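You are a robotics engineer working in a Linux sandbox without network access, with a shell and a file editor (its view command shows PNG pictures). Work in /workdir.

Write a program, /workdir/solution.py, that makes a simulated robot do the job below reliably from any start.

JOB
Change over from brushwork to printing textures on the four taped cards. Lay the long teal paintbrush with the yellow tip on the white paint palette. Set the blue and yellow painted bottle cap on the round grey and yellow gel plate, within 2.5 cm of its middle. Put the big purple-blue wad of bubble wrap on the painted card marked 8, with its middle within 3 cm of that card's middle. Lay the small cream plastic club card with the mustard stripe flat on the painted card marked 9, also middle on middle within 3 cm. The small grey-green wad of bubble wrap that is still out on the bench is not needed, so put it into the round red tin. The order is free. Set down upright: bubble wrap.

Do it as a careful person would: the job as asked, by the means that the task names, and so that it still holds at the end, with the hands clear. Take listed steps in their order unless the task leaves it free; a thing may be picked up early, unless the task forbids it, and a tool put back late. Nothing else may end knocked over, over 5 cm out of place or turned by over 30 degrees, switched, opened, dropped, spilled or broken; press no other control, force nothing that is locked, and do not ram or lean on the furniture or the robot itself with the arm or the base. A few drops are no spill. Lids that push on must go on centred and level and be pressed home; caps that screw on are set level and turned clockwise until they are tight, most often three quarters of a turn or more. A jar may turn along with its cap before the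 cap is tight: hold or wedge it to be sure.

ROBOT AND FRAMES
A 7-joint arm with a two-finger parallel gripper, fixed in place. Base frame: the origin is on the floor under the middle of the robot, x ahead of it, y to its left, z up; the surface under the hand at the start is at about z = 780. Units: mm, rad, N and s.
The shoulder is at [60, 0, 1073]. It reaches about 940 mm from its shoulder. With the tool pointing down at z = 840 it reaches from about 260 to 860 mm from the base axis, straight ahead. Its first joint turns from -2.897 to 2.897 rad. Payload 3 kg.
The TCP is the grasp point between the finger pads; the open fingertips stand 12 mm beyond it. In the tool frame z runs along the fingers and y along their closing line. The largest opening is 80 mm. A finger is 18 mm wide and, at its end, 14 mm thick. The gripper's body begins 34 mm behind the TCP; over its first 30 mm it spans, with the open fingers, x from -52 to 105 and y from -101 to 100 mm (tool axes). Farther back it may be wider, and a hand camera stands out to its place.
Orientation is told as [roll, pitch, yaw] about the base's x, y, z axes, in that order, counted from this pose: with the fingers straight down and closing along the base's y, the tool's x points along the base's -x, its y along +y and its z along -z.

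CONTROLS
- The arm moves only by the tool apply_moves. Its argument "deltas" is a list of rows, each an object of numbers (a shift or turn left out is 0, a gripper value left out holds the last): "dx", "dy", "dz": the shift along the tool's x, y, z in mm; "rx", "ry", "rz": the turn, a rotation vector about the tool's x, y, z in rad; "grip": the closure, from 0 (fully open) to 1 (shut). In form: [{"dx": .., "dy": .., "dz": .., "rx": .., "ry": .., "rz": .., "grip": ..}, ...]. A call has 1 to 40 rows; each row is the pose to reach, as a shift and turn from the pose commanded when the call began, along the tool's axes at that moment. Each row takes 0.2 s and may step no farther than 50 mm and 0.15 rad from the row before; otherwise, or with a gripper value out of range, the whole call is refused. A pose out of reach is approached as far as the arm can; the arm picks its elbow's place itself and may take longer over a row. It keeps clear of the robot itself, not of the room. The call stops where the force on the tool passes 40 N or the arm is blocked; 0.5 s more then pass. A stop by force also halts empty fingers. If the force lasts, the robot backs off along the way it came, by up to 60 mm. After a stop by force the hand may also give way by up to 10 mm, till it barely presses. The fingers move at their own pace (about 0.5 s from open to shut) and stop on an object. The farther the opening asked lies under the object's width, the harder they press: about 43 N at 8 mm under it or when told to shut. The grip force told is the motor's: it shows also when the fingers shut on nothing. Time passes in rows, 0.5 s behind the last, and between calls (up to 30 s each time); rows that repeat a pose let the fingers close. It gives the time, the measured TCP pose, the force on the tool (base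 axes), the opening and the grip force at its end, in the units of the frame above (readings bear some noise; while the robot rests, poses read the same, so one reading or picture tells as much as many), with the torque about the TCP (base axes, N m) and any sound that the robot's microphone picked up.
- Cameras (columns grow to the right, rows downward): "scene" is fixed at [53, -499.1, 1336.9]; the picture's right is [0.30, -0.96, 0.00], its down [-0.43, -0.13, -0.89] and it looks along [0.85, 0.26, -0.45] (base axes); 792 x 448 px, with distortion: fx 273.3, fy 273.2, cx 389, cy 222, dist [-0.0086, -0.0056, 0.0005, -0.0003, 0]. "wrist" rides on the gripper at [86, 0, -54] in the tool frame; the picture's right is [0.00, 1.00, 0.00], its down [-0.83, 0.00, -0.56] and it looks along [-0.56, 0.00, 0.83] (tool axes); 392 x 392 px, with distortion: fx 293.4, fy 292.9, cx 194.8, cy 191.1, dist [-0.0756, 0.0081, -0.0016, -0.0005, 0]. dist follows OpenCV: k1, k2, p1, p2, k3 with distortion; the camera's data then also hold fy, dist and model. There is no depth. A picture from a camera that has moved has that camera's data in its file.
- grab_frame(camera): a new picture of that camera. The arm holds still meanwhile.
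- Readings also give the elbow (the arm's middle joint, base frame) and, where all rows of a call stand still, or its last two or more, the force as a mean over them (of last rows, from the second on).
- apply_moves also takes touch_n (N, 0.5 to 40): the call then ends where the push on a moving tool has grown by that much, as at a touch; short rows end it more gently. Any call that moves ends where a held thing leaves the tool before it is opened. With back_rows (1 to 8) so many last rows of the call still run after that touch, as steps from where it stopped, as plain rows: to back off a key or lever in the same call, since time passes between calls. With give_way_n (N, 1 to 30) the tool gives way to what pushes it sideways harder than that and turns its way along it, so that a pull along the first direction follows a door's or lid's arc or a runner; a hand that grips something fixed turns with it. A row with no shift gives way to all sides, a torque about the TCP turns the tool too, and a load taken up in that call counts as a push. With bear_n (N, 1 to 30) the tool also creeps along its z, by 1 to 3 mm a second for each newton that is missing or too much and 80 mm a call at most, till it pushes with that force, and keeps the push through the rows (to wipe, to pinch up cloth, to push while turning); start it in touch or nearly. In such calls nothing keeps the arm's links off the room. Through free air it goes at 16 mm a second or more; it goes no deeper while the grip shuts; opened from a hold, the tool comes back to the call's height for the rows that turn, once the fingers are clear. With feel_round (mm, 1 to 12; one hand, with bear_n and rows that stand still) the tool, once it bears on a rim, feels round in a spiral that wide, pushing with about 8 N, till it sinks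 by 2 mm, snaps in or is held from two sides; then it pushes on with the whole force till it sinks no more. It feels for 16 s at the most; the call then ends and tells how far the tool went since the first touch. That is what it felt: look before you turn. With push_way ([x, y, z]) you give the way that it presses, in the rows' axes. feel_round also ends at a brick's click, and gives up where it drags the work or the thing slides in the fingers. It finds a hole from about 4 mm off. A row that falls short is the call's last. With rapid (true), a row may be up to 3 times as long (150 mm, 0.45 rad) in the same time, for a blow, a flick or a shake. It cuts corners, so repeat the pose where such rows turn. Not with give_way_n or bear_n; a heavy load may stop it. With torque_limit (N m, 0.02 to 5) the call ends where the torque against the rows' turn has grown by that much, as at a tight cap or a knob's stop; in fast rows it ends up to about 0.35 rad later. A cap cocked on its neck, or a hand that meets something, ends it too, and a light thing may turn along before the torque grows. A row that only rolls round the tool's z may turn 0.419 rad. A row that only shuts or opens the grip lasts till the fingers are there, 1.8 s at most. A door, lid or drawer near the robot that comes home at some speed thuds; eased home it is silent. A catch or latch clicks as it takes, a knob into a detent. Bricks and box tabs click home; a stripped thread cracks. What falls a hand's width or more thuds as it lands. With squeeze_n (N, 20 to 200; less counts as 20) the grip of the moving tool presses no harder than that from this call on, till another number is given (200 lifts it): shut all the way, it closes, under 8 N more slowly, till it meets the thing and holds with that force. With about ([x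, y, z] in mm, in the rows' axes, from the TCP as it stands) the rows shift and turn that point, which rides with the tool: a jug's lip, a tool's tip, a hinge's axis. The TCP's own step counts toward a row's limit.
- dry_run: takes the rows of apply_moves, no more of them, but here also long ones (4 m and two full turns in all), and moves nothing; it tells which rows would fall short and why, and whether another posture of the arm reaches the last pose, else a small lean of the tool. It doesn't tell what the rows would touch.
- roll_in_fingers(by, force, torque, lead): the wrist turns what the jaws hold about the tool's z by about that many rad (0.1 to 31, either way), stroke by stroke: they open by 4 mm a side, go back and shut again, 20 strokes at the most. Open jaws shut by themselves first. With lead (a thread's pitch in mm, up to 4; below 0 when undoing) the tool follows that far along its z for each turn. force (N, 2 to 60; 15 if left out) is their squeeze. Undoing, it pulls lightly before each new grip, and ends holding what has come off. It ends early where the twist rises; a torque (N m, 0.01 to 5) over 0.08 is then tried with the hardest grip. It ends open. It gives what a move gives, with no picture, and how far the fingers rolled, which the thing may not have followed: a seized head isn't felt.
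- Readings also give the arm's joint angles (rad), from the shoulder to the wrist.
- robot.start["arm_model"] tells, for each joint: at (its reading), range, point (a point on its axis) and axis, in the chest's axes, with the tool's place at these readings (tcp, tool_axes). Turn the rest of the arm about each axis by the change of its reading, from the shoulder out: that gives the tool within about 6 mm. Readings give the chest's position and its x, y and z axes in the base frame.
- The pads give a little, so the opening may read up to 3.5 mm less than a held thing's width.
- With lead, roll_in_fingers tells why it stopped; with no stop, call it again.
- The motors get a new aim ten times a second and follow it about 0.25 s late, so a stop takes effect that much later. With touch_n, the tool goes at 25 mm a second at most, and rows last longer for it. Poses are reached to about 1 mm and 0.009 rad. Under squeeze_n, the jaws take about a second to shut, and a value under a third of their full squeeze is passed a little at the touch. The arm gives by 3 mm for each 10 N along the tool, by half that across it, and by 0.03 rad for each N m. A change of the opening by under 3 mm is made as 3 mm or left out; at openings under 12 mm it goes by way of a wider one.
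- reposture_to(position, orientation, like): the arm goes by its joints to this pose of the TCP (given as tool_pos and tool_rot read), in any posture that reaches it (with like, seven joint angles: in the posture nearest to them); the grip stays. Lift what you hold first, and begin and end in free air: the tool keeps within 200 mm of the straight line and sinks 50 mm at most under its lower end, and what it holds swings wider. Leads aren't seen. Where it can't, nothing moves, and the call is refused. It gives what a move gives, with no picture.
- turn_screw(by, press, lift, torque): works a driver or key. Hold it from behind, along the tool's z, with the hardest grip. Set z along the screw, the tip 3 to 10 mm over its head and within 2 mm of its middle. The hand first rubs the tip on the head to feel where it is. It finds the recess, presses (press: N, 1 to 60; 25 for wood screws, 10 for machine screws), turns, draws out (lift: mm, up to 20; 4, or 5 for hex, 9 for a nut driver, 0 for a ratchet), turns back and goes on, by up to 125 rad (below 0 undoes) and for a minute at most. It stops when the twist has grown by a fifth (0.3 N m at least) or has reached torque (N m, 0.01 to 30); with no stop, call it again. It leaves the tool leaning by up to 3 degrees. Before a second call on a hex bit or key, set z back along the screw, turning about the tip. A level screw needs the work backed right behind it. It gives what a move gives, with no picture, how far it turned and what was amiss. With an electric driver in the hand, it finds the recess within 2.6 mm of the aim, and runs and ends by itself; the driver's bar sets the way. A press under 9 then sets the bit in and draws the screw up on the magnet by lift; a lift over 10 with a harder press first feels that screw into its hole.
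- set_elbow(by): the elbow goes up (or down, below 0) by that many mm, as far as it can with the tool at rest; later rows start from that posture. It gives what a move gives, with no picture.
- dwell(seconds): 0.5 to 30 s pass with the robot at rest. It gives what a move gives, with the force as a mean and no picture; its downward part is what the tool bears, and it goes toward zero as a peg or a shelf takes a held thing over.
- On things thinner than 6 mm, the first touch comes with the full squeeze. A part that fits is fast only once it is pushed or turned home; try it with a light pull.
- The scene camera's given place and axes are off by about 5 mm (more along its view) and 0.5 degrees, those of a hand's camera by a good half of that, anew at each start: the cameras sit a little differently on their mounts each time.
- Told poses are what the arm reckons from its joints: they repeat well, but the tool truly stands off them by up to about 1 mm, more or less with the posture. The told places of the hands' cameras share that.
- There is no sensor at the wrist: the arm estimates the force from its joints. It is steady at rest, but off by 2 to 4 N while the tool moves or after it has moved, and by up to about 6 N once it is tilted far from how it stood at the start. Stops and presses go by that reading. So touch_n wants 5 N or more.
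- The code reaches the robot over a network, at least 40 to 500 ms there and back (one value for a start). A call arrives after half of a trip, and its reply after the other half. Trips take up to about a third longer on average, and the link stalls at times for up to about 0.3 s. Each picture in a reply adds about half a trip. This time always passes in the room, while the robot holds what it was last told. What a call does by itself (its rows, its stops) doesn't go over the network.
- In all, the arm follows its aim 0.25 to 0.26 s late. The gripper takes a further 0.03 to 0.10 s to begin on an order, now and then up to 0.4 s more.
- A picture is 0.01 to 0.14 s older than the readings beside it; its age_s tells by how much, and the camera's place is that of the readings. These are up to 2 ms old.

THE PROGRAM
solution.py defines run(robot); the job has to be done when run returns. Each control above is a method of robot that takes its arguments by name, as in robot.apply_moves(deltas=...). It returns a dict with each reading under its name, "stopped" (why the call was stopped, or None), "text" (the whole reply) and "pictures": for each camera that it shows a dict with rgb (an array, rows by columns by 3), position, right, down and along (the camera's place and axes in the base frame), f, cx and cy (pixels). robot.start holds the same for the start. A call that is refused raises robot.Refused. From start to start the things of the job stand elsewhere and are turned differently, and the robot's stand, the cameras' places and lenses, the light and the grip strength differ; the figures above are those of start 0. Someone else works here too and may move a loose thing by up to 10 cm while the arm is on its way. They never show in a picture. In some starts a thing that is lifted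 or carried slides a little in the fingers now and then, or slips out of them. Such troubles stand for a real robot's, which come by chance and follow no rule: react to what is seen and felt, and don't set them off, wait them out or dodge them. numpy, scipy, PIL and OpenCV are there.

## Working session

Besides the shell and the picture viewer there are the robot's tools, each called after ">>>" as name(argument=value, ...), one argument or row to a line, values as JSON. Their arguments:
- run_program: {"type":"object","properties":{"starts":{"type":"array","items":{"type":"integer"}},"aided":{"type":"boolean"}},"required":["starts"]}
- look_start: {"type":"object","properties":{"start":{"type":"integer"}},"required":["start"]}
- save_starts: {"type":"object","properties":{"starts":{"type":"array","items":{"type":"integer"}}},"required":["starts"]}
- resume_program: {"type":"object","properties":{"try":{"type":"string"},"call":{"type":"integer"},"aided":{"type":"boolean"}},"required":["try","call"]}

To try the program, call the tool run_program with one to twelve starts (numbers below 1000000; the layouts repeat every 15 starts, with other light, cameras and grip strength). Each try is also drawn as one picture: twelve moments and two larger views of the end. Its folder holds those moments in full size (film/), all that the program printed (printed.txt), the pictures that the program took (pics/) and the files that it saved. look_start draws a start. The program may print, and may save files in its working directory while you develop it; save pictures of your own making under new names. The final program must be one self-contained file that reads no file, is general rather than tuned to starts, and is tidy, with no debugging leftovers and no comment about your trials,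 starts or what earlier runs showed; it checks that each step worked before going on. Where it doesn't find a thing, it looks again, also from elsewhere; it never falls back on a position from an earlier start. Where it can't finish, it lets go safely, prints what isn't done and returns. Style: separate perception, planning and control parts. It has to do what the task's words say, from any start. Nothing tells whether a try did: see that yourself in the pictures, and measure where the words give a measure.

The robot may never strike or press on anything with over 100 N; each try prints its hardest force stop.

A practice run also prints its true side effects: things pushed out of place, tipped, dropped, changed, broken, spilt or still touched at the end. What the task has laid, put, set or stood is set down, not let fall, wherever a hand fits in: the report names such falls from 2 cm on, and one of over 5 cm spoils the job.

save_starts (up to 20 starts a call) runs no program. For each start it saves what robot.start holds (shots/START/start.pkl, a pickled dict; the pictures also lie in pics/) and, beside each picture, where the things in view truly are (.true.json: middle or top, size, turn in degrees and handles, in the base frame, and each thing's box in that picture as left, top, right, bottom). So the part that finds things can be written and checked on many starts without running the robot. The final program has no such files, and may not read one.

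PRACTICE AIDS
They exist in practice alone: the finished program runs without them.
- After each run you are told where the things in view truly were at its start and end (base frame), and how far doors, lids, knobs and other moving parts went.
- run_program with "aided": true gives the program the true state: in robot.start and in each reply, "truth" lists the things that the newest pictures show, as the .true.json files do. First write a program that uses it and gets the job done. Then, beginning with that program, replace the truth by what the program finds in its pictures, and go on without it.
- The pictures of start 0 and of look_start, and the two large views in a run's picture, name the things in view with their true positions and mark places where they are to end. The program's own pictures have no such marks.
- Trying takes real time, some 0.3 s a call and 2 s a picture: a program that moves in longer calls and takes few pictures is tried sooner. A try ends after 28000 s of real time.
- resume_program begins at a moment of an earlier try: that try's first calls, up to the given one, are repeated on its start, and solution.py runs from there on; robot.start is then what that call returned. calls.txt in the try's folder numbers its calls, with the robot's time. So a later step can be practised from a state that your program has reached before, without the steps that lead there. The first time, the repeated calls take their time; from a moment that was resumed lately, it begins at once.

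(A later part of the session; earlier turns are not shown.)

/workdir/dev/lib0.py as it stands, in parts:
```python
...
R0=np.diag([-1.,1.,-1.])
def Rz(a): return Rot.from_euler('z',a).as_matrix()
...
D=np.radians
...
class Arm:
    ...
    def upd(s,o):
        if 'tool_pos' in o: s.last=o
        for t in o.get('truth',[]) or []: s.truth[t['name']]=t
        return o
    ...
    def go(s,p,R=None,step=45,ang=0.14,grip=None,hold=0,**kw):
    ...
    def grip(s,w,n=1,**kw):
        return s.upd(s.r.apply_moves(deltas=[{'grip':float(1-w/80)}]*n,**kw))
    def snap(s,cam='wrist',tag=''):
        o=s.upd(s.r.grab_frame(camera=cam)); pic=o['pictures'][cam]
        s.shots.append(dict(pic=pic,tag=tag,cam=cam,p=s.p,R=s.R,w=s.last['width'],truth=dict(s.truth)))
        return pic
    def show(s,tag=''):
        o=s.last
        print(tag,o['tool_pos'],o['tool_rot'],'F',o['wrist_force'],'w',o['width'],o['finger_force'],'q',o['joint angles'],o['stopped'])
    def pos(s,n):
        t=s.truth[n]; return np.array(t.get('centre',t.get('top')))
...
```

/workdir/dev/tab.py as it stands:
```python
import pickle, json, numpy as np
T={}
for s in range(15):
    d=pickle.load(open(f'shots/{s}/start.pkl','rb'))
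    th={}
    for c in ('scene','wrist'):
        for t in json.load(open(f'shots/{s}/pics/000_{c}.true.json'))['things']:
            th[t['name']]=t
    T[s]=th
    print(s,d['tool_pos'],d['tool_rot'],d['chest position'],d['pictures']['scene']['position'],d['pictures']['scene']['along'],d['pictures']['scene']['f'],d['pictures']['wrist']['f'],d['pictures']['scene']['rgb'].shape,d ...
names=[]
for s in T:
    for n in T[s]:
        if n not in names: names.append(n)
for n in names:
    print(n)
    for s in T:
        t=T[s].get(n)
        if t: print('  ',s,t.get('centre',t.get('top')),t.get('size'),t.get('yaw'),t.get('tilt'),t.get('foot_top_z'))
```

>>> run_program(
  starts=[0],
  aided=true,
)

```text
start 0: the program ran to its end; ended at 51 s after 31 calls; force stops 0; side effects: none; picture: runs/002_start0/film.png
truly, at the start (base frame, mm): round paintbrush middle [682.0, 92.0, 787.0], turned 75.0 degrees; paint palette middle [675.0, 247.0, 788.0], turned -89.0 degrees; large painted bottle cap middle [449.0, 432.0, 784.0], turned -19.0 degrees; round gel plate middle [824.0, 265.0, 784.0], turned -90.0 degrees; blue bubble wrap wad middle [470.0, 161.0, 823.0], turned -89.0 degrees; number 8 card top [825.0, 93.0, 782.0], turned -90.0 degrees; green bubble wrap wad middle [413.0, 322.0, 817.0], turned 20.0 degrees; red scrap tin middle [416.0, -172.0, 819.0], turned -18.0 degrees; plastic club card middle [380.0, 137.0, 797.0], turned -90.0 degrees; number 9 card top [728.0, -62.0, 782.0], turned -90.0 degrees; black marker middle [553.0, 302.0, 788.0], turned -137.0 degrees; black ink pad lid middle [593.0, 476.0, 794.0], turned -138.0 degrees; ochre paint tube cap middle [613.0, 360.0, 799.0], turned 118.0 degrees; white paper scrap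 middle [604.0, 404.0, 780.0], its own corners [[570.0, 409.0, 780.0], [578.0, 344.0, 780.0], [633.0, 420.0, 780.0], [633.0, 447.0, 780.0]], 100% lying open; black ink pad middle [593.0, 476.0, 787.0], turned -138.0 degrees; punch button middle [662.0, 443.0, 808.0], slid to -0.0 (shut 0.0, open 4.0)
truly, at the end (base frame, mm): large painted bottle cap middle [449.0, 432.0, 784.0], turned -19.0 degrees; blue bubble wrap wad middle [470.0, 161.0, 823.0], turned -89.0 degrees; green bubble wrap wad middle [413.0, 322.0, 817.0], turned 20.0 degrees; red scrap tin middle [416.0, -172.0, 819.0], turned -18.0 degrees; plastic club card middle [380.0, 137.0, 797.0], turned -90.0 degrees; number 9 card top [728.0, -62.0, 782.0], turned -90.0 degrees; purple stencil middle [470.0, -175.0, 845.0], turned -1.0 degrees; grey bubble wrap wad middle [425.0, -131.0, 821.0], turned -12.0 degrees
truly, parts that move: punch button slides from 0 (shut) to 4 (open) mm: -0 at the start, -0 to -0 on the way, -0 at the end; pliers handle turns from 0 (shut) to 40 (open) degrees: 4.4 at the start, 4.4 to 4.4 on the way, 4.4 at the end
 [341.9, 96.4, 962.8] [-0.002, -0.004, 0.789] F [1.2, 1.8, 1.6] w 80.0 0.0 q [0.686, -0.696, -0.431, 2.971, -0.365, 0.85, -0.197] None
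 [379.7, 36.9, 899.7] [-0.002, -0.002, 1.569] F [1.7, -1.1, 0.4] w 80.0 0.0 q [0.782, -0.454, -0.817, 2.936, -0.586, 0.609, -1.051] None
 [299.8, -299.3, 1101.3] [-0.004, -0.003, -0.002] F [2.5, 1.0, 0.0] w 80.0 0.0 q [0.0, -0.761, -0.754, 2.491, -0.513, 1.29, -0.443] None
 [299.9, -299.9, 1099.4] [-0.003, -0.002, 2.272] F [0.9, 1.6, -0.9] w 80.0 0.1 q [0.421, -1.147, -0.972, 2.44, -0.85, 1.587, -2.416] None
 [300.4, -299.7, 1099.8] [0.002, -0.002, -2.486] F [0.9, -1.0, 1.5] w 80.0 0.0 q [0.853, -1.726, -0.906, 2.375, -1.169, 2.135, -3.646] None
{'stopped': None, 'text': 'would fall short: row 1 (row 1: joint 2, 7 at its end (1 is at the shoulder); short by 697.0 mm and 0.0 rad; no clear posture reaches the last pose from here; it does with the tool turned by [-0.524, 0.07, 0.0] rad about the base axes)', 'would fall short': 'row 1 (row 1: joint 2, 7 at its end (1 is at the shoulder); short by 697.0 mm and 0.0 rad; no clear posture reaches the last pose from here; it does with the tool turned by [-0.524, 0.07, 0.0] rad about the base axes)', 'truth': [{'name': 'paint palette', 'centre': [675.0, 247.0, 788.0], 'size': [114.0, 144.0, 12.0], 'yaw': -89.0, 'tilt': 0, 'foot_top_z': [782.0, 794.0]}, {'name': 'large painted bottle cap', 'centre': [449.0, 432.0, 784.0], 'size': [31.0, 31.0, 9.0], 'yaw': -19.0, 'tilt': 0, 'foot_top_z': [780.0, 789.0]}, {'name': 'blue bubble wrap wad', 'centre': [470.0, 161.0, 823.0], 'size': [70.0, 66.0, 86.0], 'yaw': -89.0, 'tilt': 0, 'foot_top_z': [780.0, 866.0]}, {'name': 'green bubble wrap wad', 'centre': [413.0, 322.0, 817.0], 'size': [34.0, 40.0, 74.0], 'yaw': 20.0, 'tilt': 0, 'foot_top_z': [780.0, 854.0]}, {'name': 'red scrap tin', 'centre': [416.0, -172.0, 819.0], 'size': [141.0, 141.0, 78.0], 'yaw': -18.0, 'tilt': 0, 'foot_top_z': [780.0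, 858.0]}, {'name': 'plastic club card', 'centre': [380.0, 137.0, 797.0], 'size': [86.0, 54.0, 1.0], 'yaw': -90.0, 'tilt': 0, 'foot_top_z': [796.0, 797.0]}, {'name': 'number 9 card', 'top': [728.0, -62.0, 782.0], 'size': [120.0, 72.0], 'yaw': -90.0}, {'name': 'purple stencil', 'centre': [470.0, -175.0, 845.0], 'size': [128.0, 68.0, 2.0], 'yaw': -1.0, 'tilt': 72, 'foot_top_z': [784.0, 907.0]}, {'name': 'grey bubble wrap wad', 'centre': [425.0, -131.0, 821.0], 'size': [56.0, 40.0, 74.0], 'yaw': -12.0, 'tilt': 0, 'foot_top_z': [784.0, 858.0]}], 'pictures': {}}
```

```bash
cd /workdir; ls . runs runs/002_start0 runs/002_start0/pics; head -c 5000 runs/002_start0/printed.txt; cat runs/002_start0/calls.txt | head -8 | cut -c1-300
```

```text
.:
dev
pics
runs
shots
solution.py
start0
view

runs:
002_start0

runs/002_start0:
calls.txt
e1.pkl
film
film.png
pics
printed.txt
solution.py

runs/002_start0/pics:
000_scene.json
000_scene.png
000_wrist.json
000_wrist.png
002_wrist.json
002_wrist.png
005_wrist.json
005_wrist.png
007_wrist.json
007_wrist.png
010_wrist.json
010_wrist.png
012_wrist.json
012_wrist.png
015_wrist.json
015_wrist.png
017_wrist.json
017_wrist.png
020_wrist.json
020_wrist.png
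022_wrist.json
022_wrist.png
025_wrist.json
025_wrist.png
027_wrist.json
027_wrist.png
030_wrist.json
030_wrist.png
032_scene.json
032_scene.png
034_scene.json
034_scene.png
036_scene.json
036_scene.png
/workdir/runs/002_start0
time: 2.0
tool_pos: [439.6, 200.0, 1157.2]
tool_rot: [0.005, 0.59, 0.002]
wrist_force: [0.7, 0.2, -0.3]
moment: [-0.29, 0.08, 0.15]
width: 80.0
finger_force: 0.0
joint angles: [0.719, -0.054, -0.339, 1.88, 0.206, 1.861, 0.389]
elbow: [123.0, 19.0, 1393.0]
joints allow a turn about the tool's z of: [1.571, -4.014]
chest position: [0.0, -0.1, 1073.1]
chest axes: [[1.0, 0.0, 0.0], [0.0, 1.0, 0.0001], [0.0, -0.0001, 1.0]] dict_keys(['stopped', 'text', 'time', 'tool_pos', 'tool_rot', 'wrist_force', 'moment', 'width', 'finger_force', 'joint angles', 'elbow', "joints allow a turn about the tool's z of", 'chest position', 'chest axes', 'truth', 'pictures']) dict_keys([])
[-0.0015  0.0026 -1.    ]
 [441.4, -100.7, 1157.5] [-0.002, 0.606, -0.005] F [1.8, -0.3, 0.1] w 80.0 0.0 q [0.499, -0.152, -0.648, 1.95, -0.166, 1.916, -0.119] None
 [457.8, -172.2, 1007.5] [-0.002, 0.599, 0.007] F [0.2, -0.1, 1.4] w 80.0 0.1 q [0.389, 0.105, -0.728, 2.112, -0.133, 1.517, -0.318] None
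 [704.1, 14.7, 996.6] [-0.005, 0.0, -0.004] F [2.4, 0.4, 1.1] w 80.0 0.1 q [0.511, 0.412, -0.552, 1.773, 0.243, 1.025, -0.126] None
 [713.4, -61.2, 886.4] [0.008, -0.004, 0.0] F [0.6, -1.0, 0.1] w 80.0 0.0 q [0.356, 0.613, -0.506, 1.78, 0.394, 0.846, -0.339] None
 [801.8, 91.3, 885.3] [-0.002, 0.002, -0.002] F [-0.1, 0.0, 0.1] w 80.0 0.0 q [0.41, 0.885, -0.417, 1.278, 0.367, 1.056, -0.049] None
 [801.3, -60.1, 905.7] [-0.002, -0.001, 0.002] F [0.9, 2.5, 0.4] w 80.0 0.0 q [0.239, 0.85, -0.461, 1.299, 0.386, 1.08, -0.267] None
 [714.0, 92.2, 886.6] [-0.002, -0.001, 0.002] F [1.1, 0.8, 2.4] w 80.0 0.1 q [0.565, 0.616, -0.48, 1.763, 0.361, 0.852, -0.08] None
 [661.2, 247.2, 966.1] [-0.002, -0.001, 0.002] F [0.4, 0.3, -0.6] w 80.0 0.1 q [0.801, 0.454, -0.464, 1.777, 0.237, 0.969, 0.241] None
 [749.6, 264.6, 966.1] [0.003, 0.009, -0.007] F [1.3, 0.8, 1.8] w 80.0 0.0 q [0.665, 0.757, -0.436, 1.281, 0.326, 1.178, 0.213] None
 [341.9, 96.4, 962.8] [-0.002, -0.004, 0.789] F [1.2, 1.8, 1.6] w 80.0 0.0 q [0.686, -0.696, -0.431, 2.971, -0.365, 0.85, -0.197] None
 [379.7, 36.9, 899.7] [-0.002, -0.002, 1.569] F [1.7, -1.1, 0.4] w 80.0 0.0 q [0.782, -0.454, -0.817, 2.936, -0.586, 0.609, -1.051] None
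 [299.8, -299.3, 1101.3] [-0.004, -0.003, -0.002] F [2.5, 1.0, 0.0] w 80.0 0.0 q [0.0, -0.761, -0.754, 2.491, -0.513, 1.29, -0.443] None
 [299.9, -299.9, 1099.4] [-0.003, -0.002, 2.272] F [0.9, 1.6, -0.9] w 80.0 0.1 q [0.421, -1.147, -0.972, 2.44, -0.85, 1.587, -2.416] None
 [300.4, -299.7, 1099.8] [0.002, -0.002, -2.486] F [0.9, -1.0, 1.5] w 80.0 0.0 q [0.853, -1.726, -0.906, 2.375, -1.169, 2.135, -3.646] None
{'stopped': None, 'text': 'would fall short: row 1 (row 1: joint 2, 7 at its end (1 is at the shoulder); short by 697.0 mm and 0.0 rad; no clear posture reaches the last pose from here; it does with the tool turned by [-0.524, 0.07, 0.0] rad about the base axes)', 'would fall short': 'row 1 (row 1: joint 2, 7 at its end (1 is at the shoulder); short by 697.0 mm and 0.0 rad; no clear posture reaches the last pose from here; it does with the tool turned by [-0.524, 0.07, 0.0] rad about the base axes)', 'truth': [{'name': 'paint palette', 'centre': [675.0, 247.0, 788.0], 'size': [114.0, 144.0, 12.0], 'yaw': -89.0, 'tilt': 0, 'foot_top_z': [782.0, 794.0]}, {'name': 'large painted bottle cap', 'centre': [449.0, 432.0, 784.0], 'size': [31.0, 31.0, 9.0], 'yaw': -19.0, 'tilt': 0, 'foot_top_z': [780.0, 789.0]}, {'name': 'blue bubble wrap wad', 'centre': [470.0, 161.0, 823.0], 'size': [70.0, 66.0, 86.0], 'yaw': -89.0, 'tilt': 0, 'foot_top_z': [780.0, 866.0]}, {'name': 'green bubble wrap wad', 'centre': [413.0, 322.0, 817.0], 'size': [34.0, 40.0, 74.0], 'yaw': 20.0, 'tilt': 0, 'foot_top_z': [780.0, 854.0]}, {'name': 'red scrap tin', 'centre': [416.0, -172.0, 819.0], 'size': [141.0, 141.0, 78.0], 'yaw': -18.0, 'tilt': 0, 'foot_top_z': [780.0, 858.0]}, {'name': 'plastic club card', 'centre': [380.0, 137.0, 797.0], 'size': [86.0, 54.0, 1.0], 'yaw': -90.0, 'tilt': 0, 'foot_top_z':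 [796.0, 797.0]}, {'name': 'number 9 card', 'top': [728.0, -62.0, 782.0], 'size': [120.0, 72.0], 'yaw': -90.0}, {'name': 'purple stencil', 'centre': [470.0, -175.0, 845.0], 'size': [128.0, 68.0, 2.0], 'yaw': -1.0, 'tilt': 72, 'foot_top_z': [784.0, 907.0]}, {'name': 'grey bubble wrap wad', 'centre': [425.0, -131.0, 821.0], 'size': [56.0, 40.0, 74.0], 'yaw': -12.0, 'tilt': 0, 'foot_top_z': [784.0, 858.0]}], 'pictures': {}}
1 2.0 s apply_moves
2 2.5 s grab_frame
3 5.2 s apply_moves
4 5.7 s grab_frame
5 7.8 s apply_moves
6 8.2 s grab_frame
7 10.9 s apply_moves
8 11.3 s grab_frame
```

```bash
cd /workdir; cat > dev/mont.py <<'E'
import sys, cv2, numpy as np, glob
def mont(ims,cols,scale=1.0,out='view/m.png'):
    ims=[cv2.resize(i,None,fx=scale,fy=scale,interpolation=cv2.INTER_CUBIC if scale>1 else cv2.INTER_AREA) if scale!=1 else i for i in ims]
    ims=[cv2.cvtColor(i,cv2.COLOR_GRAY2BGR) if i.ndim==2 else i for i in ims]
    h=max(i.shape[0] for i in ims); w=max(i.shape[1] for i in ims)
    rows=(len(ims)+cols-1)//cols
    M=np.zeros((rows*h,cols*w,3),np.uint8)
    for k,i in enumerate(ims):
        M[k//cols*h:k//cols*h+i.shape[0],k%cols*w:k%cols*w+i.shape[1]]=i
    cv2.imwrite(out,M)
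if __name__=='__main__':
    ims=[]
    for f in sys.argv[3:]:
        i=cv2.imread(f); cv2.putText(i,f.split('/')[-1][:-4],(2,12),0,0.4,(255,255,255)); ims.append(i)
    mont(ims,int(sys.argv[1]),float(sys.argv[2]))
E
python3 dev/mont.py 4 1.2 $(ls runs/002_start0/pics/*wrist.png | tail -12); python3 -c "
import cv2,numpy as np
ims=[cv2.imread(f'runs/002_start0/pics/{k}_scene.png') for k in ('032','034','036')]
cv2.imwrite('view/a.png',np.vstack([np.hstack(ims[:2]),np.hstack([ims[2],ims[2]*0])]))"
```

```text
(no output)
```

View /workdir/view/m.png

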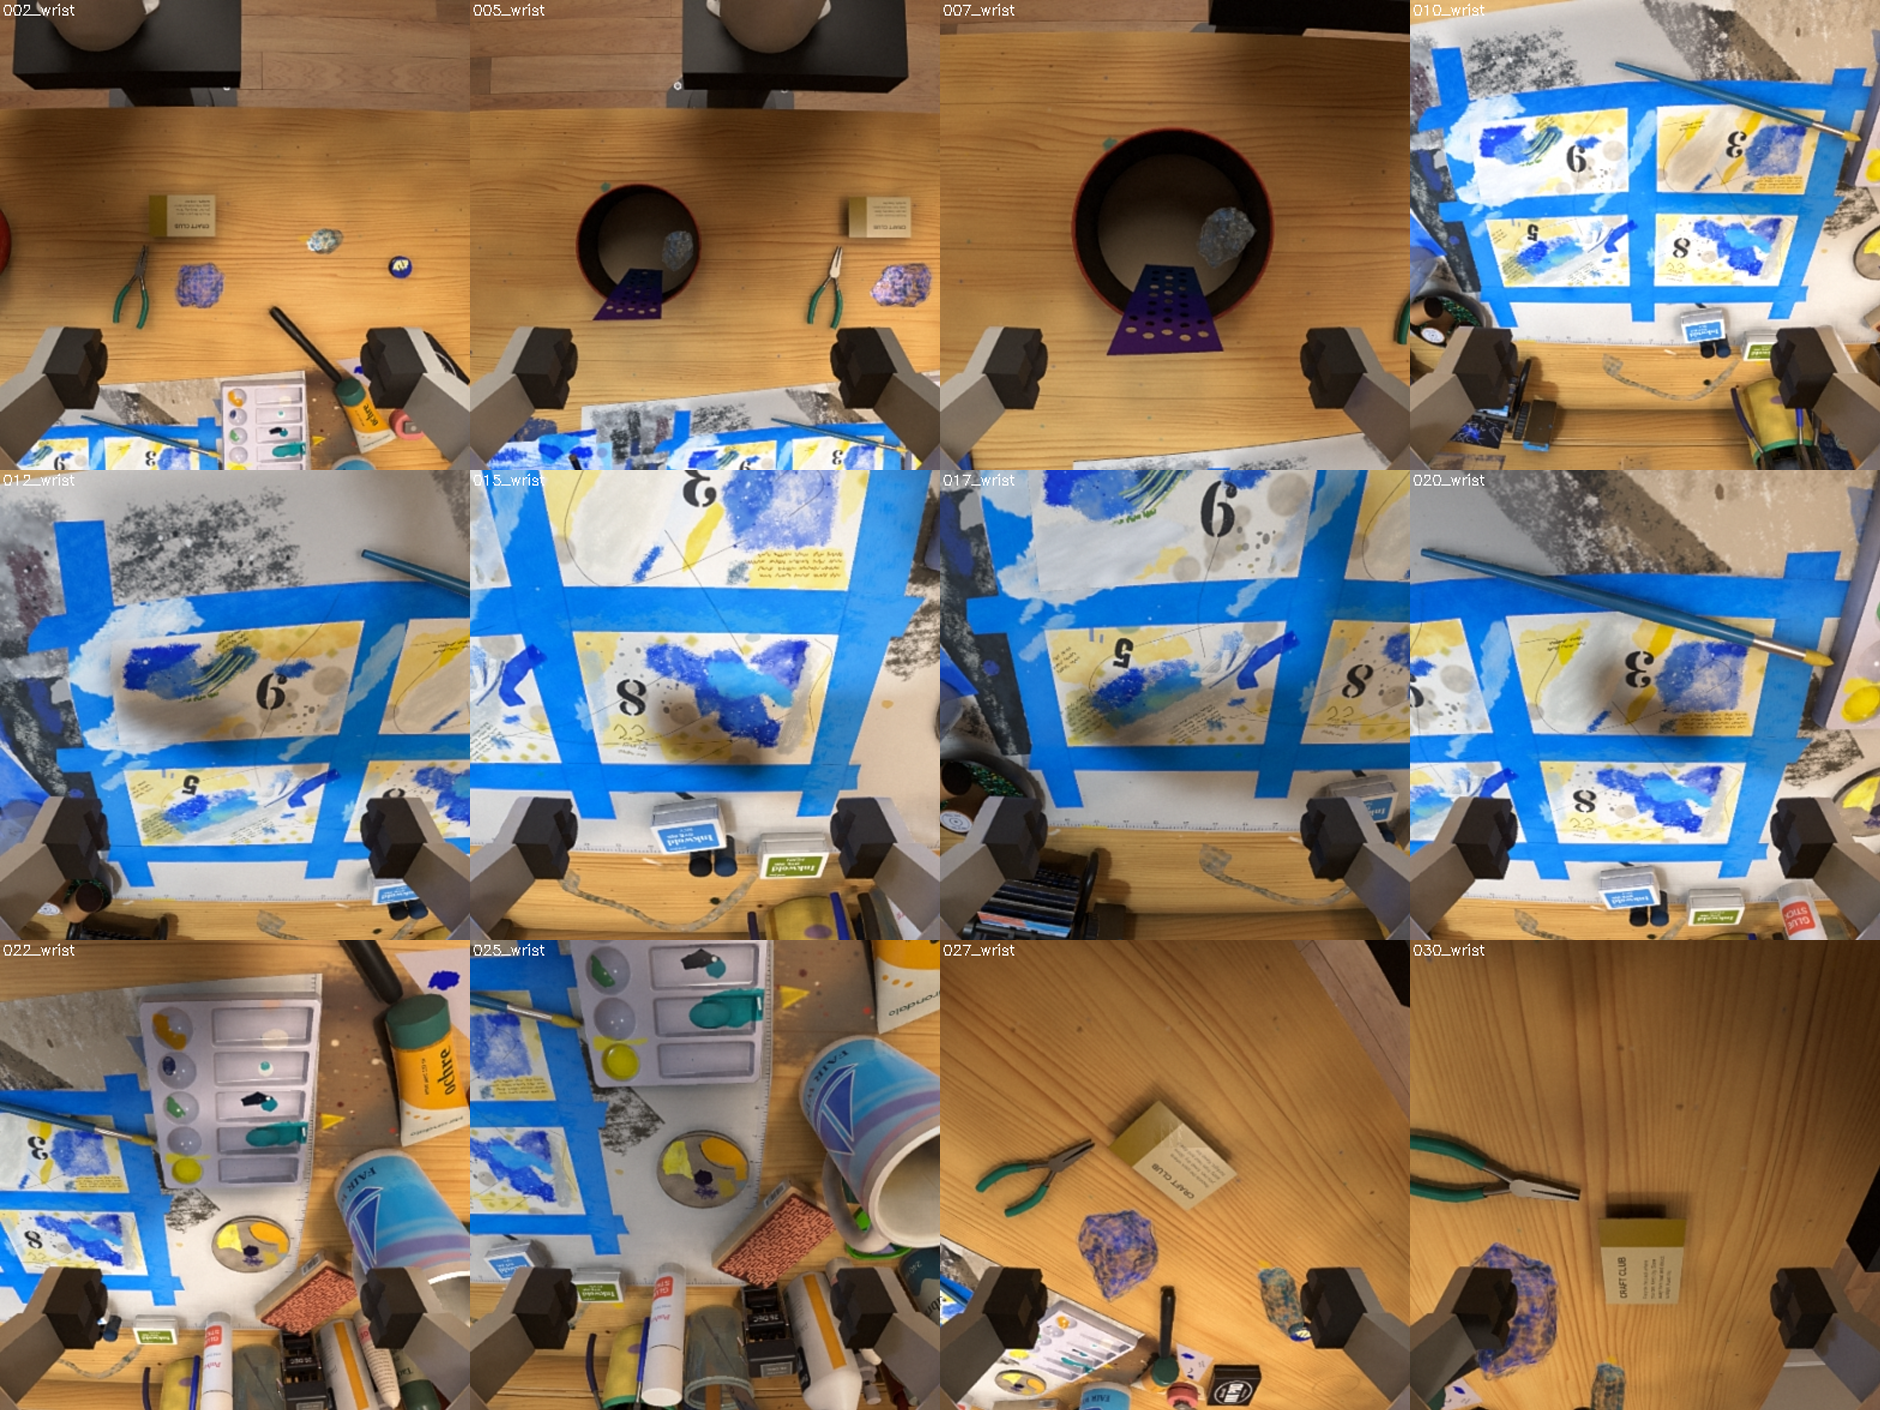

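View /workdir/view/a.png

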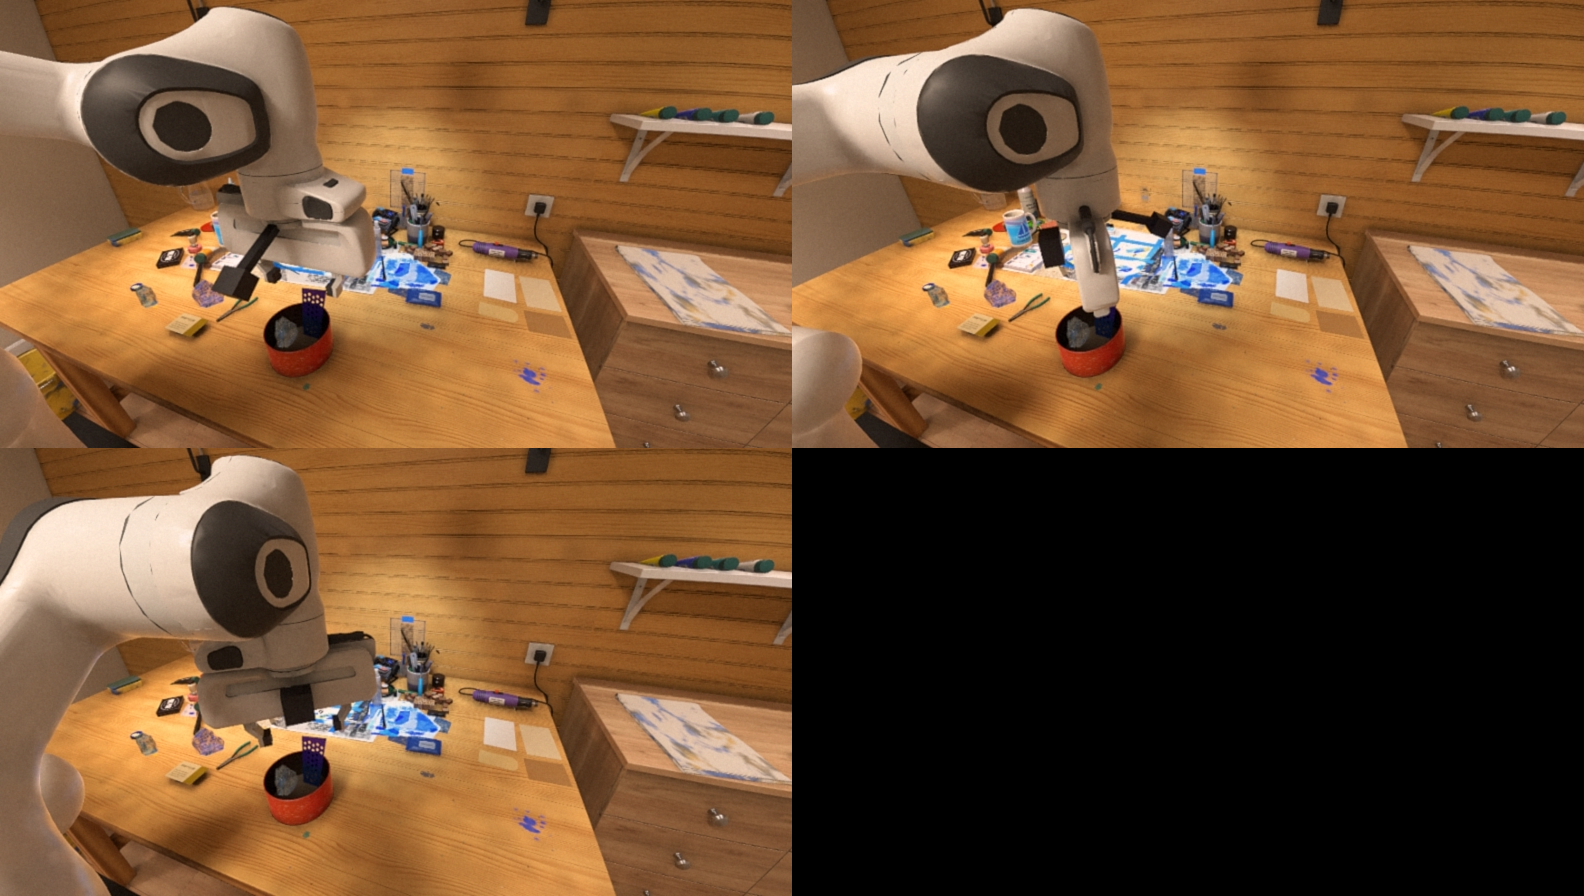

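```bash
cd /workdir; cat > dev/e2.py <<'E'
def run(robot):
    a=Arm(robot)
    card=a.pos('plastic club card')
    R=Rz(D(90))@R0
    a.go([card[0],card[1],950],R); a.snap()
    a.go([card[0],card[1],830],R); a.show(); a.snap()
    a.go([card[0],card[1],799],R,step=10); a.show(); a.snap()
    o=a.grip(0,3,squeeze_n=20); a.show(); print(o['text']); a.snap()
    a.go([card[0],card[1],860],R,step=10); a.show(); a.snap(); print(a.truth['plastic club card'])
    a.go([card[0],card[1],799.5],R,step=10); a.show()
    a.grip(80,2); a.show()
    a.go([card[0],card[1],900],R); a.snap(); print(a.truth['plastic club card'])
E
cat dev/lib0.py dev/e2.py > solution.py
```

```text
(no output)
```

>>> run_program(
  starts=[9],
  aided=true,
)

```text
start 9: the program ran to its end; ended at 15 s after 14 calls; force stops 0; side effects: none; picture: runs/003_start9/film.png
truly, at the start (base frame, mm): round paintbrush middle [732.0, 42.0, 787.0], turned 75.0 degrees; paint palette middle [725.0, 196.0, 788.0], turned -89.0 degrees; large painted bottle cap middle [377.0, 206.0, 784.0], turned 141.0 degrees; round gel plate middle [874.0, 215.0, 784.0], turned -90.0 degrees; blue bubble wrap wad middle [577.0, 127.0, 823.0], turned -165.0 degrees; number 8 card top [875.0, 43.0, 782.0], turned -90.0 degrees; green bubble wrap wad middle [495.0, 148.0, 817.0], turned 105.0 degrees; red scrap tin middle [405.0, -256.0, 819.0], turned 7.0 degrees; plastic club card middle [430.0, 87.0, 797.0], turned -90.0 degrees; number 9 card top [778.0, -112.0, 782.0], turned -90.0 degrees; purple stencil middle [455.0, -236.0, 845.0], turned 23.0 degrees; grey bubble wrap wad middle [396.0, -215.0, 821.0], turned 12.0 degrees; teal pliers middle [521.0, 17.0, 784.0], turned -105.0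 degrees; washi tape roll middle [430.0, 100.0, 788.0], turned -90.0 degrees; pliers handle middle [537.0, 32.0, 784.0], turned to 4.4 degrees (shut 0.0, open 40.0)
truly, at the end (base frame, mm): round paintbrush middle [732.0, 42.0, 787.0], turned 75.0 degrees; paint palette middle [725.0, 196.0, 788.0], turned -89.0 degrees; large painted bottle cap middle [377.0, 206.0, 784.0], turned 141.0 degrees; round gel plate middle [874.0, 215.0, 784.0], turned -90.0 degrees; blue bubble wrap wad middle [577.0, 127.0, 823.0], turned -165.0 degrees; number 8 card top [875.0, 43.0, 782.0], turned -90.0 degrees; green bubble wrap wad middle [495.0, 148.0, 817.0], turned 105.0 degrees; red scrap tin middle [405.0, -256.0, 819.0], turned 7.0 degrees; plastic club card middle [431.0, 87.0, 797.0], turned -90.0 degrees; number 9 card top [778.0, -112.0, 782.0], turned -90.0 degrees; washi tape roll middle [430.0, 100.0, 788.0], turned -90.0 degrees; pliers handle middle [537.0, 32.0, 784.0], turned to 4.4 degrees (shut 0.0, open 40.0); teal pliers middle [521.0, 17.0, 784.0], turned -105.0 degrees; black marker middle [603.0, 252.0, 788.0], turned -137.0 degrees; ochre paint tube cap middle [663.0, 310.0, 799.0], turned 118.0 degrees; bottom tape strip middle [738.0, -37.0, 783.0], turned -90.0 degrees
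truly, parts that move: pliers handle turns from 0 (shut) to 40 (open) degrees: 4.4 at the start, 4.4 to 4.4 on the way, 4.4 at the end
 [430.9, 86.5, 830.8] [-0.005, 0.004, 1.571] F [0.6, -1.1, -1.8] w 80.0 0.0 q [0.433, 0.072, -0.192, 2.784, 0.031, 0.283, -1.36] None
 [429.8, 86.7, 799.1] [-0.002, -0.004, 1.569] F [-1.1, -0.4, 0.2] w 80.0 0.1 q [0.387, 0.188, -0.124, 2.768, 0.147, 0.185, -1.447] None
 [430.0, 86.7, 798.6] [-0.002, -0.004, 1.569] F [-1.2, -0.7, 0.2] w 53.0 16.9 q [0.387, 0.19, -0.124, 2.768, 0.147, 0.183, -1.449] None
time: 8.3
tool_pos: [430.0, 86.7, 798.6]
tool_rot: [-0.002, -0.004, 1.569]
wrist_force: [-1.2, -0.7, 0.2]
mean force: [-1.29, -0.78, 0.13]
moment: [0.11, -0.02, 0.26]
width: 53.0
finger_force: 16.9
joint angles: [0.387, 0.19, -0.124, 2.768, 0.147, 0.183, -1.449]
elbow: [194.1, 43.8, 1368.0]
joints allow a turn about the tool's z of: [4.189, -3.142]
chest position: [0.1, 0.0, 1073.0]
chest axes: [[1.0, 0.0, 0.0], [0.0, 1.0, 0.0], [0.0, 0.0, 1.0]]
 [430.0, 87.3, 859.8] [0.007, -0.002, 1.569] F [0.3, 0.5, -1.8] w 53.0 16.8 q [0.41, -0.035, -0.183, 2.787, -0.009, 0.393, -1.333] None
{'name': 'plastic club card', 'centre': [430.0, 87.0, 858.0], 'size': [86.0, 54.0, 1.0], 'yaw': -90.0, 'tilt': 0, 'foot_top_z': [857.0, 859.0]}
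 [430.9, 87.1, 799.4] [-0.005, 0.005, 1.567] F [0.3, 0.0, -0.5] w 53.0 17.4 q [0.387, 0.188, -0.129, 2.766, 0.101, 0.185, -1.407] None
 [430.8, 87.1, 799.5] [-0.004, 0.006, 1.576] F [0.4, 0.1, 0.2] w 80.0 0.1 q [0.386, 0.188, -0.127, 2.766, 0.099, 0.185, -1.414] None
{'name': 'plastic club card', 'centre': [431.0, 87.0, 797.0], 'size': [86.0, 54.0, 1.0], 'yaw': -90.0, 'tilt': 0, 'foot_top_z': [796.0, 797.0]}
```

```bash
cd /workdir; sed -i 's/squeeze_n=20/squeeze_n=200/' dev/e2.py; cat dev/lib0.py dev/e2.py > solution.py
```

```text
(no output)
```

>>> run_program(
  starts=[9],
  aided=true,
)

```text
start 9: the program ran to its end; ended at 14 s after 14 calls; force stops 0; side effects: none; picture: runs/004_start9/film.png
truly, at the start (base frame, mm): round paintbrush middle [732.0, 42.0, 787.0], turned 75.0 degrees; paint palette middle [725.0, 196.0, 788.0], turned -89.0 degrees; large painted bottle cap middle [377.0, 206.0, 784.0], turned 141.0 degrees; round gel plate middle [874.0, 215.0, 784.0], turned -90.0 degrees; blue bubble wrap wad middle [577.0, 127.0, 823.0], turned -165.0 degrees; number 8 card top [875.0, 43.0, 782.0], turned -90.0 degrees; green bubble wrap wad middle [495.0, 148.0, 817.0], turned 105.0 degrees; red scrap tin middle [405.0, -256.0, 819.0], turned 7.0 degrees; plastic club card middle [430.0, 87.0, 797.0], turned -90.0 degrees; number 9 card top [778.0, -112.0, 782.0], turned -90.0 degrees; purple stencil middle [455.0, -236.0, 845.0], turned 23.0 degrees; grey bubble wrap wad middle [396.0, -215.0, 821.0], turned 12.0 degrees; teal pliers middle [521.0, 17.0, 784.0], turned -105.0 degrees; washi tape roll middle [430.0, 100.0, 788.0], turned -90.0 degrees; pliers handle middle [537.0, 32.0, 784.0], turned to 4.4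 degrees (shut 0.0, open 40.0)
truly, at the end (base frame, mm): round paintbrush middle [732.0, 42.0, 787.0], turned 75.0 degrees; paint palette middle [725.0, 196.0, 788.0], turned -89.0 degrees; large painted bottle cap middle [377.0, 206.0, 784.0], turned 141.0 degrees; round gel plate middle [874.0, 215.0, 784.0], turned -90.0 degrees; blue bubble wrap wad middle [577.0, 127.0, 823.0], turned -165.0 degrees; number 8 card top [875.0, 43.0, 782.0], turned -90.0 degrees; green bubble wrap wad middle [495.0, 148.0, 817.0], turned 105.0 degrees; red scrap tin middle [405.0, -256.0, 819.0], turned 7.0 degrees; plastic club card middle [430.0, 87.0, 797.0], turned -90.0 degrees; number 9 card top [778.0, -112.0, 782.0], turned -90.0 degrees; washi tape roll middle [430.0, 100.0, 788.0], turned -90.0 degrees; pliers handle middle [537.0, 32.0, 784.0], turned to 4.4 degrees (shut 0.0, open 40.0); teal pliers middle [521.0, 17.0, 784.0], turned -105.0 degrees; black marker middle [603.0, 252.0, 788.0], turned -137.0 degrees; ochre paint tube cap middle [663.0, 310.0, 799.0], turned 118.0 degrees; bottom tape strip middle [738.0, -37.0, 783.0], turned -90.0 degrees
truly, parts that move: pliers handle turns from 0 (shut) to 40 (open) degrees: 4.4 at the start, 4.4 to 4.4 on the way, 4.4 at the end
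 [430.9, 86.5, 830.8] [-0.005, 0.004, 1.571] F [0.6, -1.1, -1.8] w 80.0 0.0 q [0.433, 0.072, -0.192, 2.784, 0.031, 0.283, -1.36] None
 [429.8, 86.7, 799.1] [-0.002, -0.004, 1.569] F [-1.1, -0.4, 0.2] w 80.0 0.1 q [0.387, 0.188, -0.124, 2.768, 0.147, 0.185, -1.447] None
 [429.9, 86.7, 798.6] [-0.002, -0.004, 1.569] F [-1.3, -0.8, 0.0] w 52.6 44.0 q [0.387, 0.19, -0.124, 2.768, 0.147, 0.183, -1.449] None
time: 7.1
tool_pos: [429.9, 86.7, 798.6]
tool_rot: [-0.002, -0.004, 1.569]
wrist_force: [-1.3, -0.8, 0.0]
mean force: [-1.28, -0.78, 0.12]
moment: [0.13, -0.03, 0.25]
width: 52.6
finger_force: 44.0
joint angles: [0.387, 0.19, -0.124, 2.768, 0.147, 0.183, -1.449]
elbow: [194.1, 43.8, 1368.0]
joints allow a turn about the tool's z of: [4.189, -3.142]
chest position: [0.1, 0.0, 1073.0]
chest axes: [[1.0, 0.0, 0.0], [0.0, 1.0, 0.0], [0.0, 0.0, 1.0]]
 [430.1, 87.6, 860.7] [0.005, -0.002, 1.569] F [0.3, 0.3, -1.5] w 52.6 43.9 q [0.41, -0.038, -0.182, 2.787, -0.01, 0.396, -1.332] None
{'name': 'plastic club card', 'centre': [430.0, 88.0, 859.0], 'size': [86.0, 54.0, 1.0], 'yaw': -90.0, 'tilt': 0, 'foot_top_z': [858.0, 860.0]}
 [430.0, 87.0, 799.0] [-0.004, 0.005, 1.569] F [-0.7, 0.7, -0.2] w 52.6 44.5 q [0.387, 0.188, -0.129, 2.768, 0.101, 0.183, -1.407] None
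 [429.9, 87.1, 799.0] [-0.004, 0.005, 1.569] F [-0.7, 0.7, -0.2] w 79.7 0.1 q [0.389, 0.188, -0.129, 2.77, 0.101, 0.183, -1.407] None
{'name': 'plastic club card', 'centre': [430.0, 87.0, 797.0], 'size': [86.0, 54.0, 1.0], 'yaw': -90.0, 'tilt': 0, 'foot_top_z': [796.0, 797.0]}
```

```bash
cd /workdir
cat >> dev/lib0.py <<'E'
Z=np.array([0,0,1.])
def lean(n,th,side):
    z=-n*np.sin(th)-Z*np.cos(th); l=n*np.cos(th)-Z*np.sin(th); y=side*l
    return np.column_stack([np.cross(y,z),y,z]),l,z
def path(a,poses,**kw):
    rows=[]
    for q in poses:
        d=a.R.T@(q[0]-a.p); b=Rot.from_matrix(a.R.T@q[1]).as_rotvec()
        row=dict(dx=d[0],dy=d[1],dz=d[2],rx=b[0],ry=b[1],rz=b[2])
        if len(q)>2: row['grip']=1-q[2]/80
        rows.append({k:float(v) for k,v in row.items()})
    return a.upd(a.r.apply_moves(deltas=rows,**kw))
def tr(a,*names):
    for n in names:
        t=a.truth.get(n,{}); print('    ',n,t.get('centre'),t.get('yaw'),t.get('tilt'),t.get('foot_top_z'))
E
cat > dev/e3.py <<'E'
def run(robot):
    a=Arm(robot)
    card=a.pos('plastic club card'); N=('plastic club card','washi tape roll')
    n=np.array([0,-1.,0]); th=D(28); w=28; d=9
    R,l,z=lean(n,th,-1); print(R)
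    E=np.array([card[0],card[1],796])+43*n
    T=E+d*z
    P=T-12*z-w/2*l
    a.go(P+10*n+[0,0,150],R,grip=1-w/80); a.show()
    a.go(P+10*n+[0,0,30],R); a.show(); 
    a.go(P+10*n,R,step=10,touch_n=8); a.show(); a.snap(); a.snap('scene')
    a.go(P-1*n,R,step=3); a.show(); a.snap(); tr(a,*N)
    a.grip(0,3,squeeze_n=20); a.show(); a.snap(); tr(a,*N)
    for h in (5,10,20,30,45,60,90):
        a.go(P+[0,0,h]-n*h*h/150,R,step=2); a.show(); a.snap(); tr(a,*N)
    a.snap('scene')
E
cat dev/lib0.py dev/e3.py > solution.py
```

```text
(no output)
```

>>> run_program(
  starts=[9],
  aided=true,
)

```text
start 9: the program ran to its end; ended at 31 s after 24 calls; force stops 0; side effects: key card is still touched; key card doesn't lie flat; picture: runs/005_start9/film.png
truly, at the start (base frame, mm): round paintbrush middle [732.0, 42.0, 787.0], turned 75.0 degrees; paint palette middle [725.0, 196.0, 788.0], turned -89.0 degrees; large painted bottle cap middle [377.0, 206.0, 784.0], turned 141.0 degrees; round gel plate middle [874.0, 215.0, 784.0], turned -90.0 degrees; blue bubble wrap wad middle [577.0, 127.0, 823.0], turned -165.0 degrees; number 8 card top [875.0, 43.0, 782.0], turned -90.0 degrees; green bubble wrap wad middle [495.0, 148.0, 817.0], turned 105.0 degrees; red scrap tin middle [405.0, -256.0, 819.0], turned 7.0 degrees; plastic club card middle [430.0, 87.0, 797.0], turned -90.0 degrees; number 9 card top [778.0, -112.0, 782.0], turned -90.0 degrees; purple stencil middle [455.0, -236.0, 845.0], turned 23.0 degrees; grey bubble wrap wad middle [396.0, -215.0, 821.0], turned 12.0 degrees; teal pliers middle [521.0, 17.0, 784.0], turned -105.0 degrees; washi tape roll middle [430.0, 100.0, 788.0], turned -90.0 degrees; pliers handle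 middle [537.0, 32.0, 784.0], turned to 4.4 degrees (shut 0.0, open 40.0)
truly, at the end (base frame, mm): round paintbrush middle [732.0, 42.0, 787.0], turned 75.0 degrees; paint palette middle [725.0, 196.0, 788.0], turned -89.0 degrees; large painted bottle cap middle [377.0, 206.0, 784.0], turned 141.0 degrees; round gel plate middle [874.0, 215.0, 784.0], turned -90.0 degrees; blue bubble wrap wad middle [577.0, 127.0, 823.0], turned -165.0 degrees; number 8 card top [875.0, 43.0, 782.0], turned -90.0 degrees; green bubble wrap wad middle [495.0, 148.0, 817.0], turned 105.0 degrees; red scrap tin middle [405.0, -256.0, 819.0], turned 7.0 degrees; plastic club card middle [429.0, 133.0, 849.0], turned -90.0 degrees; number 9 card top [778.0, -112.0, 782.0], turned -90.0 degrees; washi tape roll middle [430.0, 92.0, 788.0], turned -90.0 degrees; pliers handle middle [537.0, 32.0, 784.0], turned to 4.4 degrees (shut 0.0, open 40.0); teal pliers middle [521.0, 17.0, 784.0], turned -105.0 degrees; black marker middle [603.0, 252.0, 788.0], turned -137.0 degrees; ochre paint tube cap middle [663.0, 310.0, 799.0], turned 118.0 degrees; white paper scrap middle [654.0, 354.0, 780.0], its own corners [[620.0, 358.0, 780.0], [628.0, 294.0, 780.0], [683.0, 370.0, 780.0], [683.0, 397.0, 780.0]], 100% lying open
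truly, parts that move: pliers handle turns from 0 (shut) to 40 (open) degrees: 4.4 at the start, 4.4 to 4.4 on the way, 4.4 at the end
 F [-1.8, -1.3, -2.7] w 27.6 0.0 q [0.295, 0.187, -0.25, 2.676, 1.166, 0.592, -1.035] None
 [430.1, 56.0, 805.4] [0.483, 0.0, 0.0] F [-1.9, -1.6, -2.1] w 27.6 0.0 q [0.314, 0.187, -0.23, 2.676, 1.183, 0.571, -1.019] None
     plastic club card [430.0, 89.0, 797.0] -90.0 0 [796.0, 797.0]
     washi tape roll [430.0, 100.0, 788.0] -90.0 0 [780.0, 796.0]
 [430.6, 55.3, 806.4] [0.494, -0.007, 0.0] F [-1.5, -1.1, 1.9] w 9.6 19.7 q [0.307, 0.183, -0.232, 2.676, 1.196, 0.579, -1.037] None
     plastic club card [430.0, 97.0, 797.0] -90.0 2 [795.0, 799.0]
     washi tape roll [430.0, 100.0, 788.0] -90.0 1 [780.0, 797.0]
 [430.0, 55.7, 810.7] [0.487, 0.005, -0.002] F [-1.3, -0.4, 2.4] w 8.1 28.4 q [0.312, 0.168, -0.237, 2.683, 1.155, 0.579, -0.991] None
     plastic club card [430.0, 98.0, 799.0] -90.0 6 [794.0, 804.0]
     washi tape roll [430.0, 100.0, 789.0] -90.0 2 [780.0, 797.0]
 [429.4, 55.3, 814.3] [0.487, -0.003, -0.003] F [-0.3, 0.0, 0.0] w 7.2 24.2 q [0.312, 0.152, -0.237, 2.691, 1.157, 0.574, -0.993] None
     plastic club card [429.0, 97.0, 800.0] -90.0 9 [793.0, 807.0]
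     washi tape roll [430.0, 100.0, 788.0] -90.0 1 [780.0, 797.0]
 [429.9, 58.1, 825.5] [0.485, -0.002, 0.005] F [-1.4, -0.5, 0.8] w 4.9 20.8 q [0.318, 0.112, -0.241, 2.704, 1.096, 0.581, -0.937] None
     plastic club card [429.0, 99.0, 804.0] -90.0 19 [790.0, 819.0]
     washi tape roll [430.0, 101.0, 789.0] -90.0 2 [780.0, 798.0]
 [429.8, 60.8, 834.9] [0.49, 0.0, -0.003] F [-0.7, -0.7, -0.4] w 3.5 19.4 q [0.319, 0.077, -0.243, 2.714, 1.073, 0.586, -0.899] None
     plastic club card [430.0, 100.0, 808.0] -90.0 28 [787.0, 829.0]
     washi tape roll [430.0, 100.0, 788.0] -90.0 0 [780.0, 796.0]
 [430.1, 68.4, 850.1] [0.485, -0.001, 0.004] F [-1.5, -2.1, -1.2] w 1.0 20.7 q [0.33, 0.021, -0.237, 2.731, 1.009, 0.586, -0.824] None
     plastic club card [430.0, 101.0, 812.0] -90.0 46 [780.0, 843.0]
     washi tape roll [430.0, 92.0, 788.0] -90.0 0 [780.0, 796.0]
 [430.7, 79.6, 865.1] [0.485, -0.001, 0.004] F [-0.9, -0.4, -2.1] w 0.0 43.2 q [0.34, -0.028, -0.223, 2.742, 0.962, 0.592, -0.744] None
     plastic club card [430.0, 104.0, 819.0] -90.0 62 [781.0, 857.0]
     washi tape roll [430.0, 92.0, 788.0] -90.0 0 [780.0, 796.0]
 [429.6, 108.7, 895.0] [0.491, 0.0, -0.002] F [-1.1, -1.7, -0.8] w 0.0 43.8 q [0.361, -0.126, -0.18, 2.759, 0.894, 0.604, -0.59] None
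     plastic club card [429.0, 133.0, 849.0] -90.0 62 [811.0, 887.0]
     washi tape roll [430.0, 92.0, 788.0] -90.0 0 [780.0, 796.0]
```

```bash
cd /workdir; python3 dev/mont.py 4 1.0 $(ls runs/005_start9/pics/*wrist.png | sed -n '2,5p;7,8p;10,11p')
```

```text
(no output)
```

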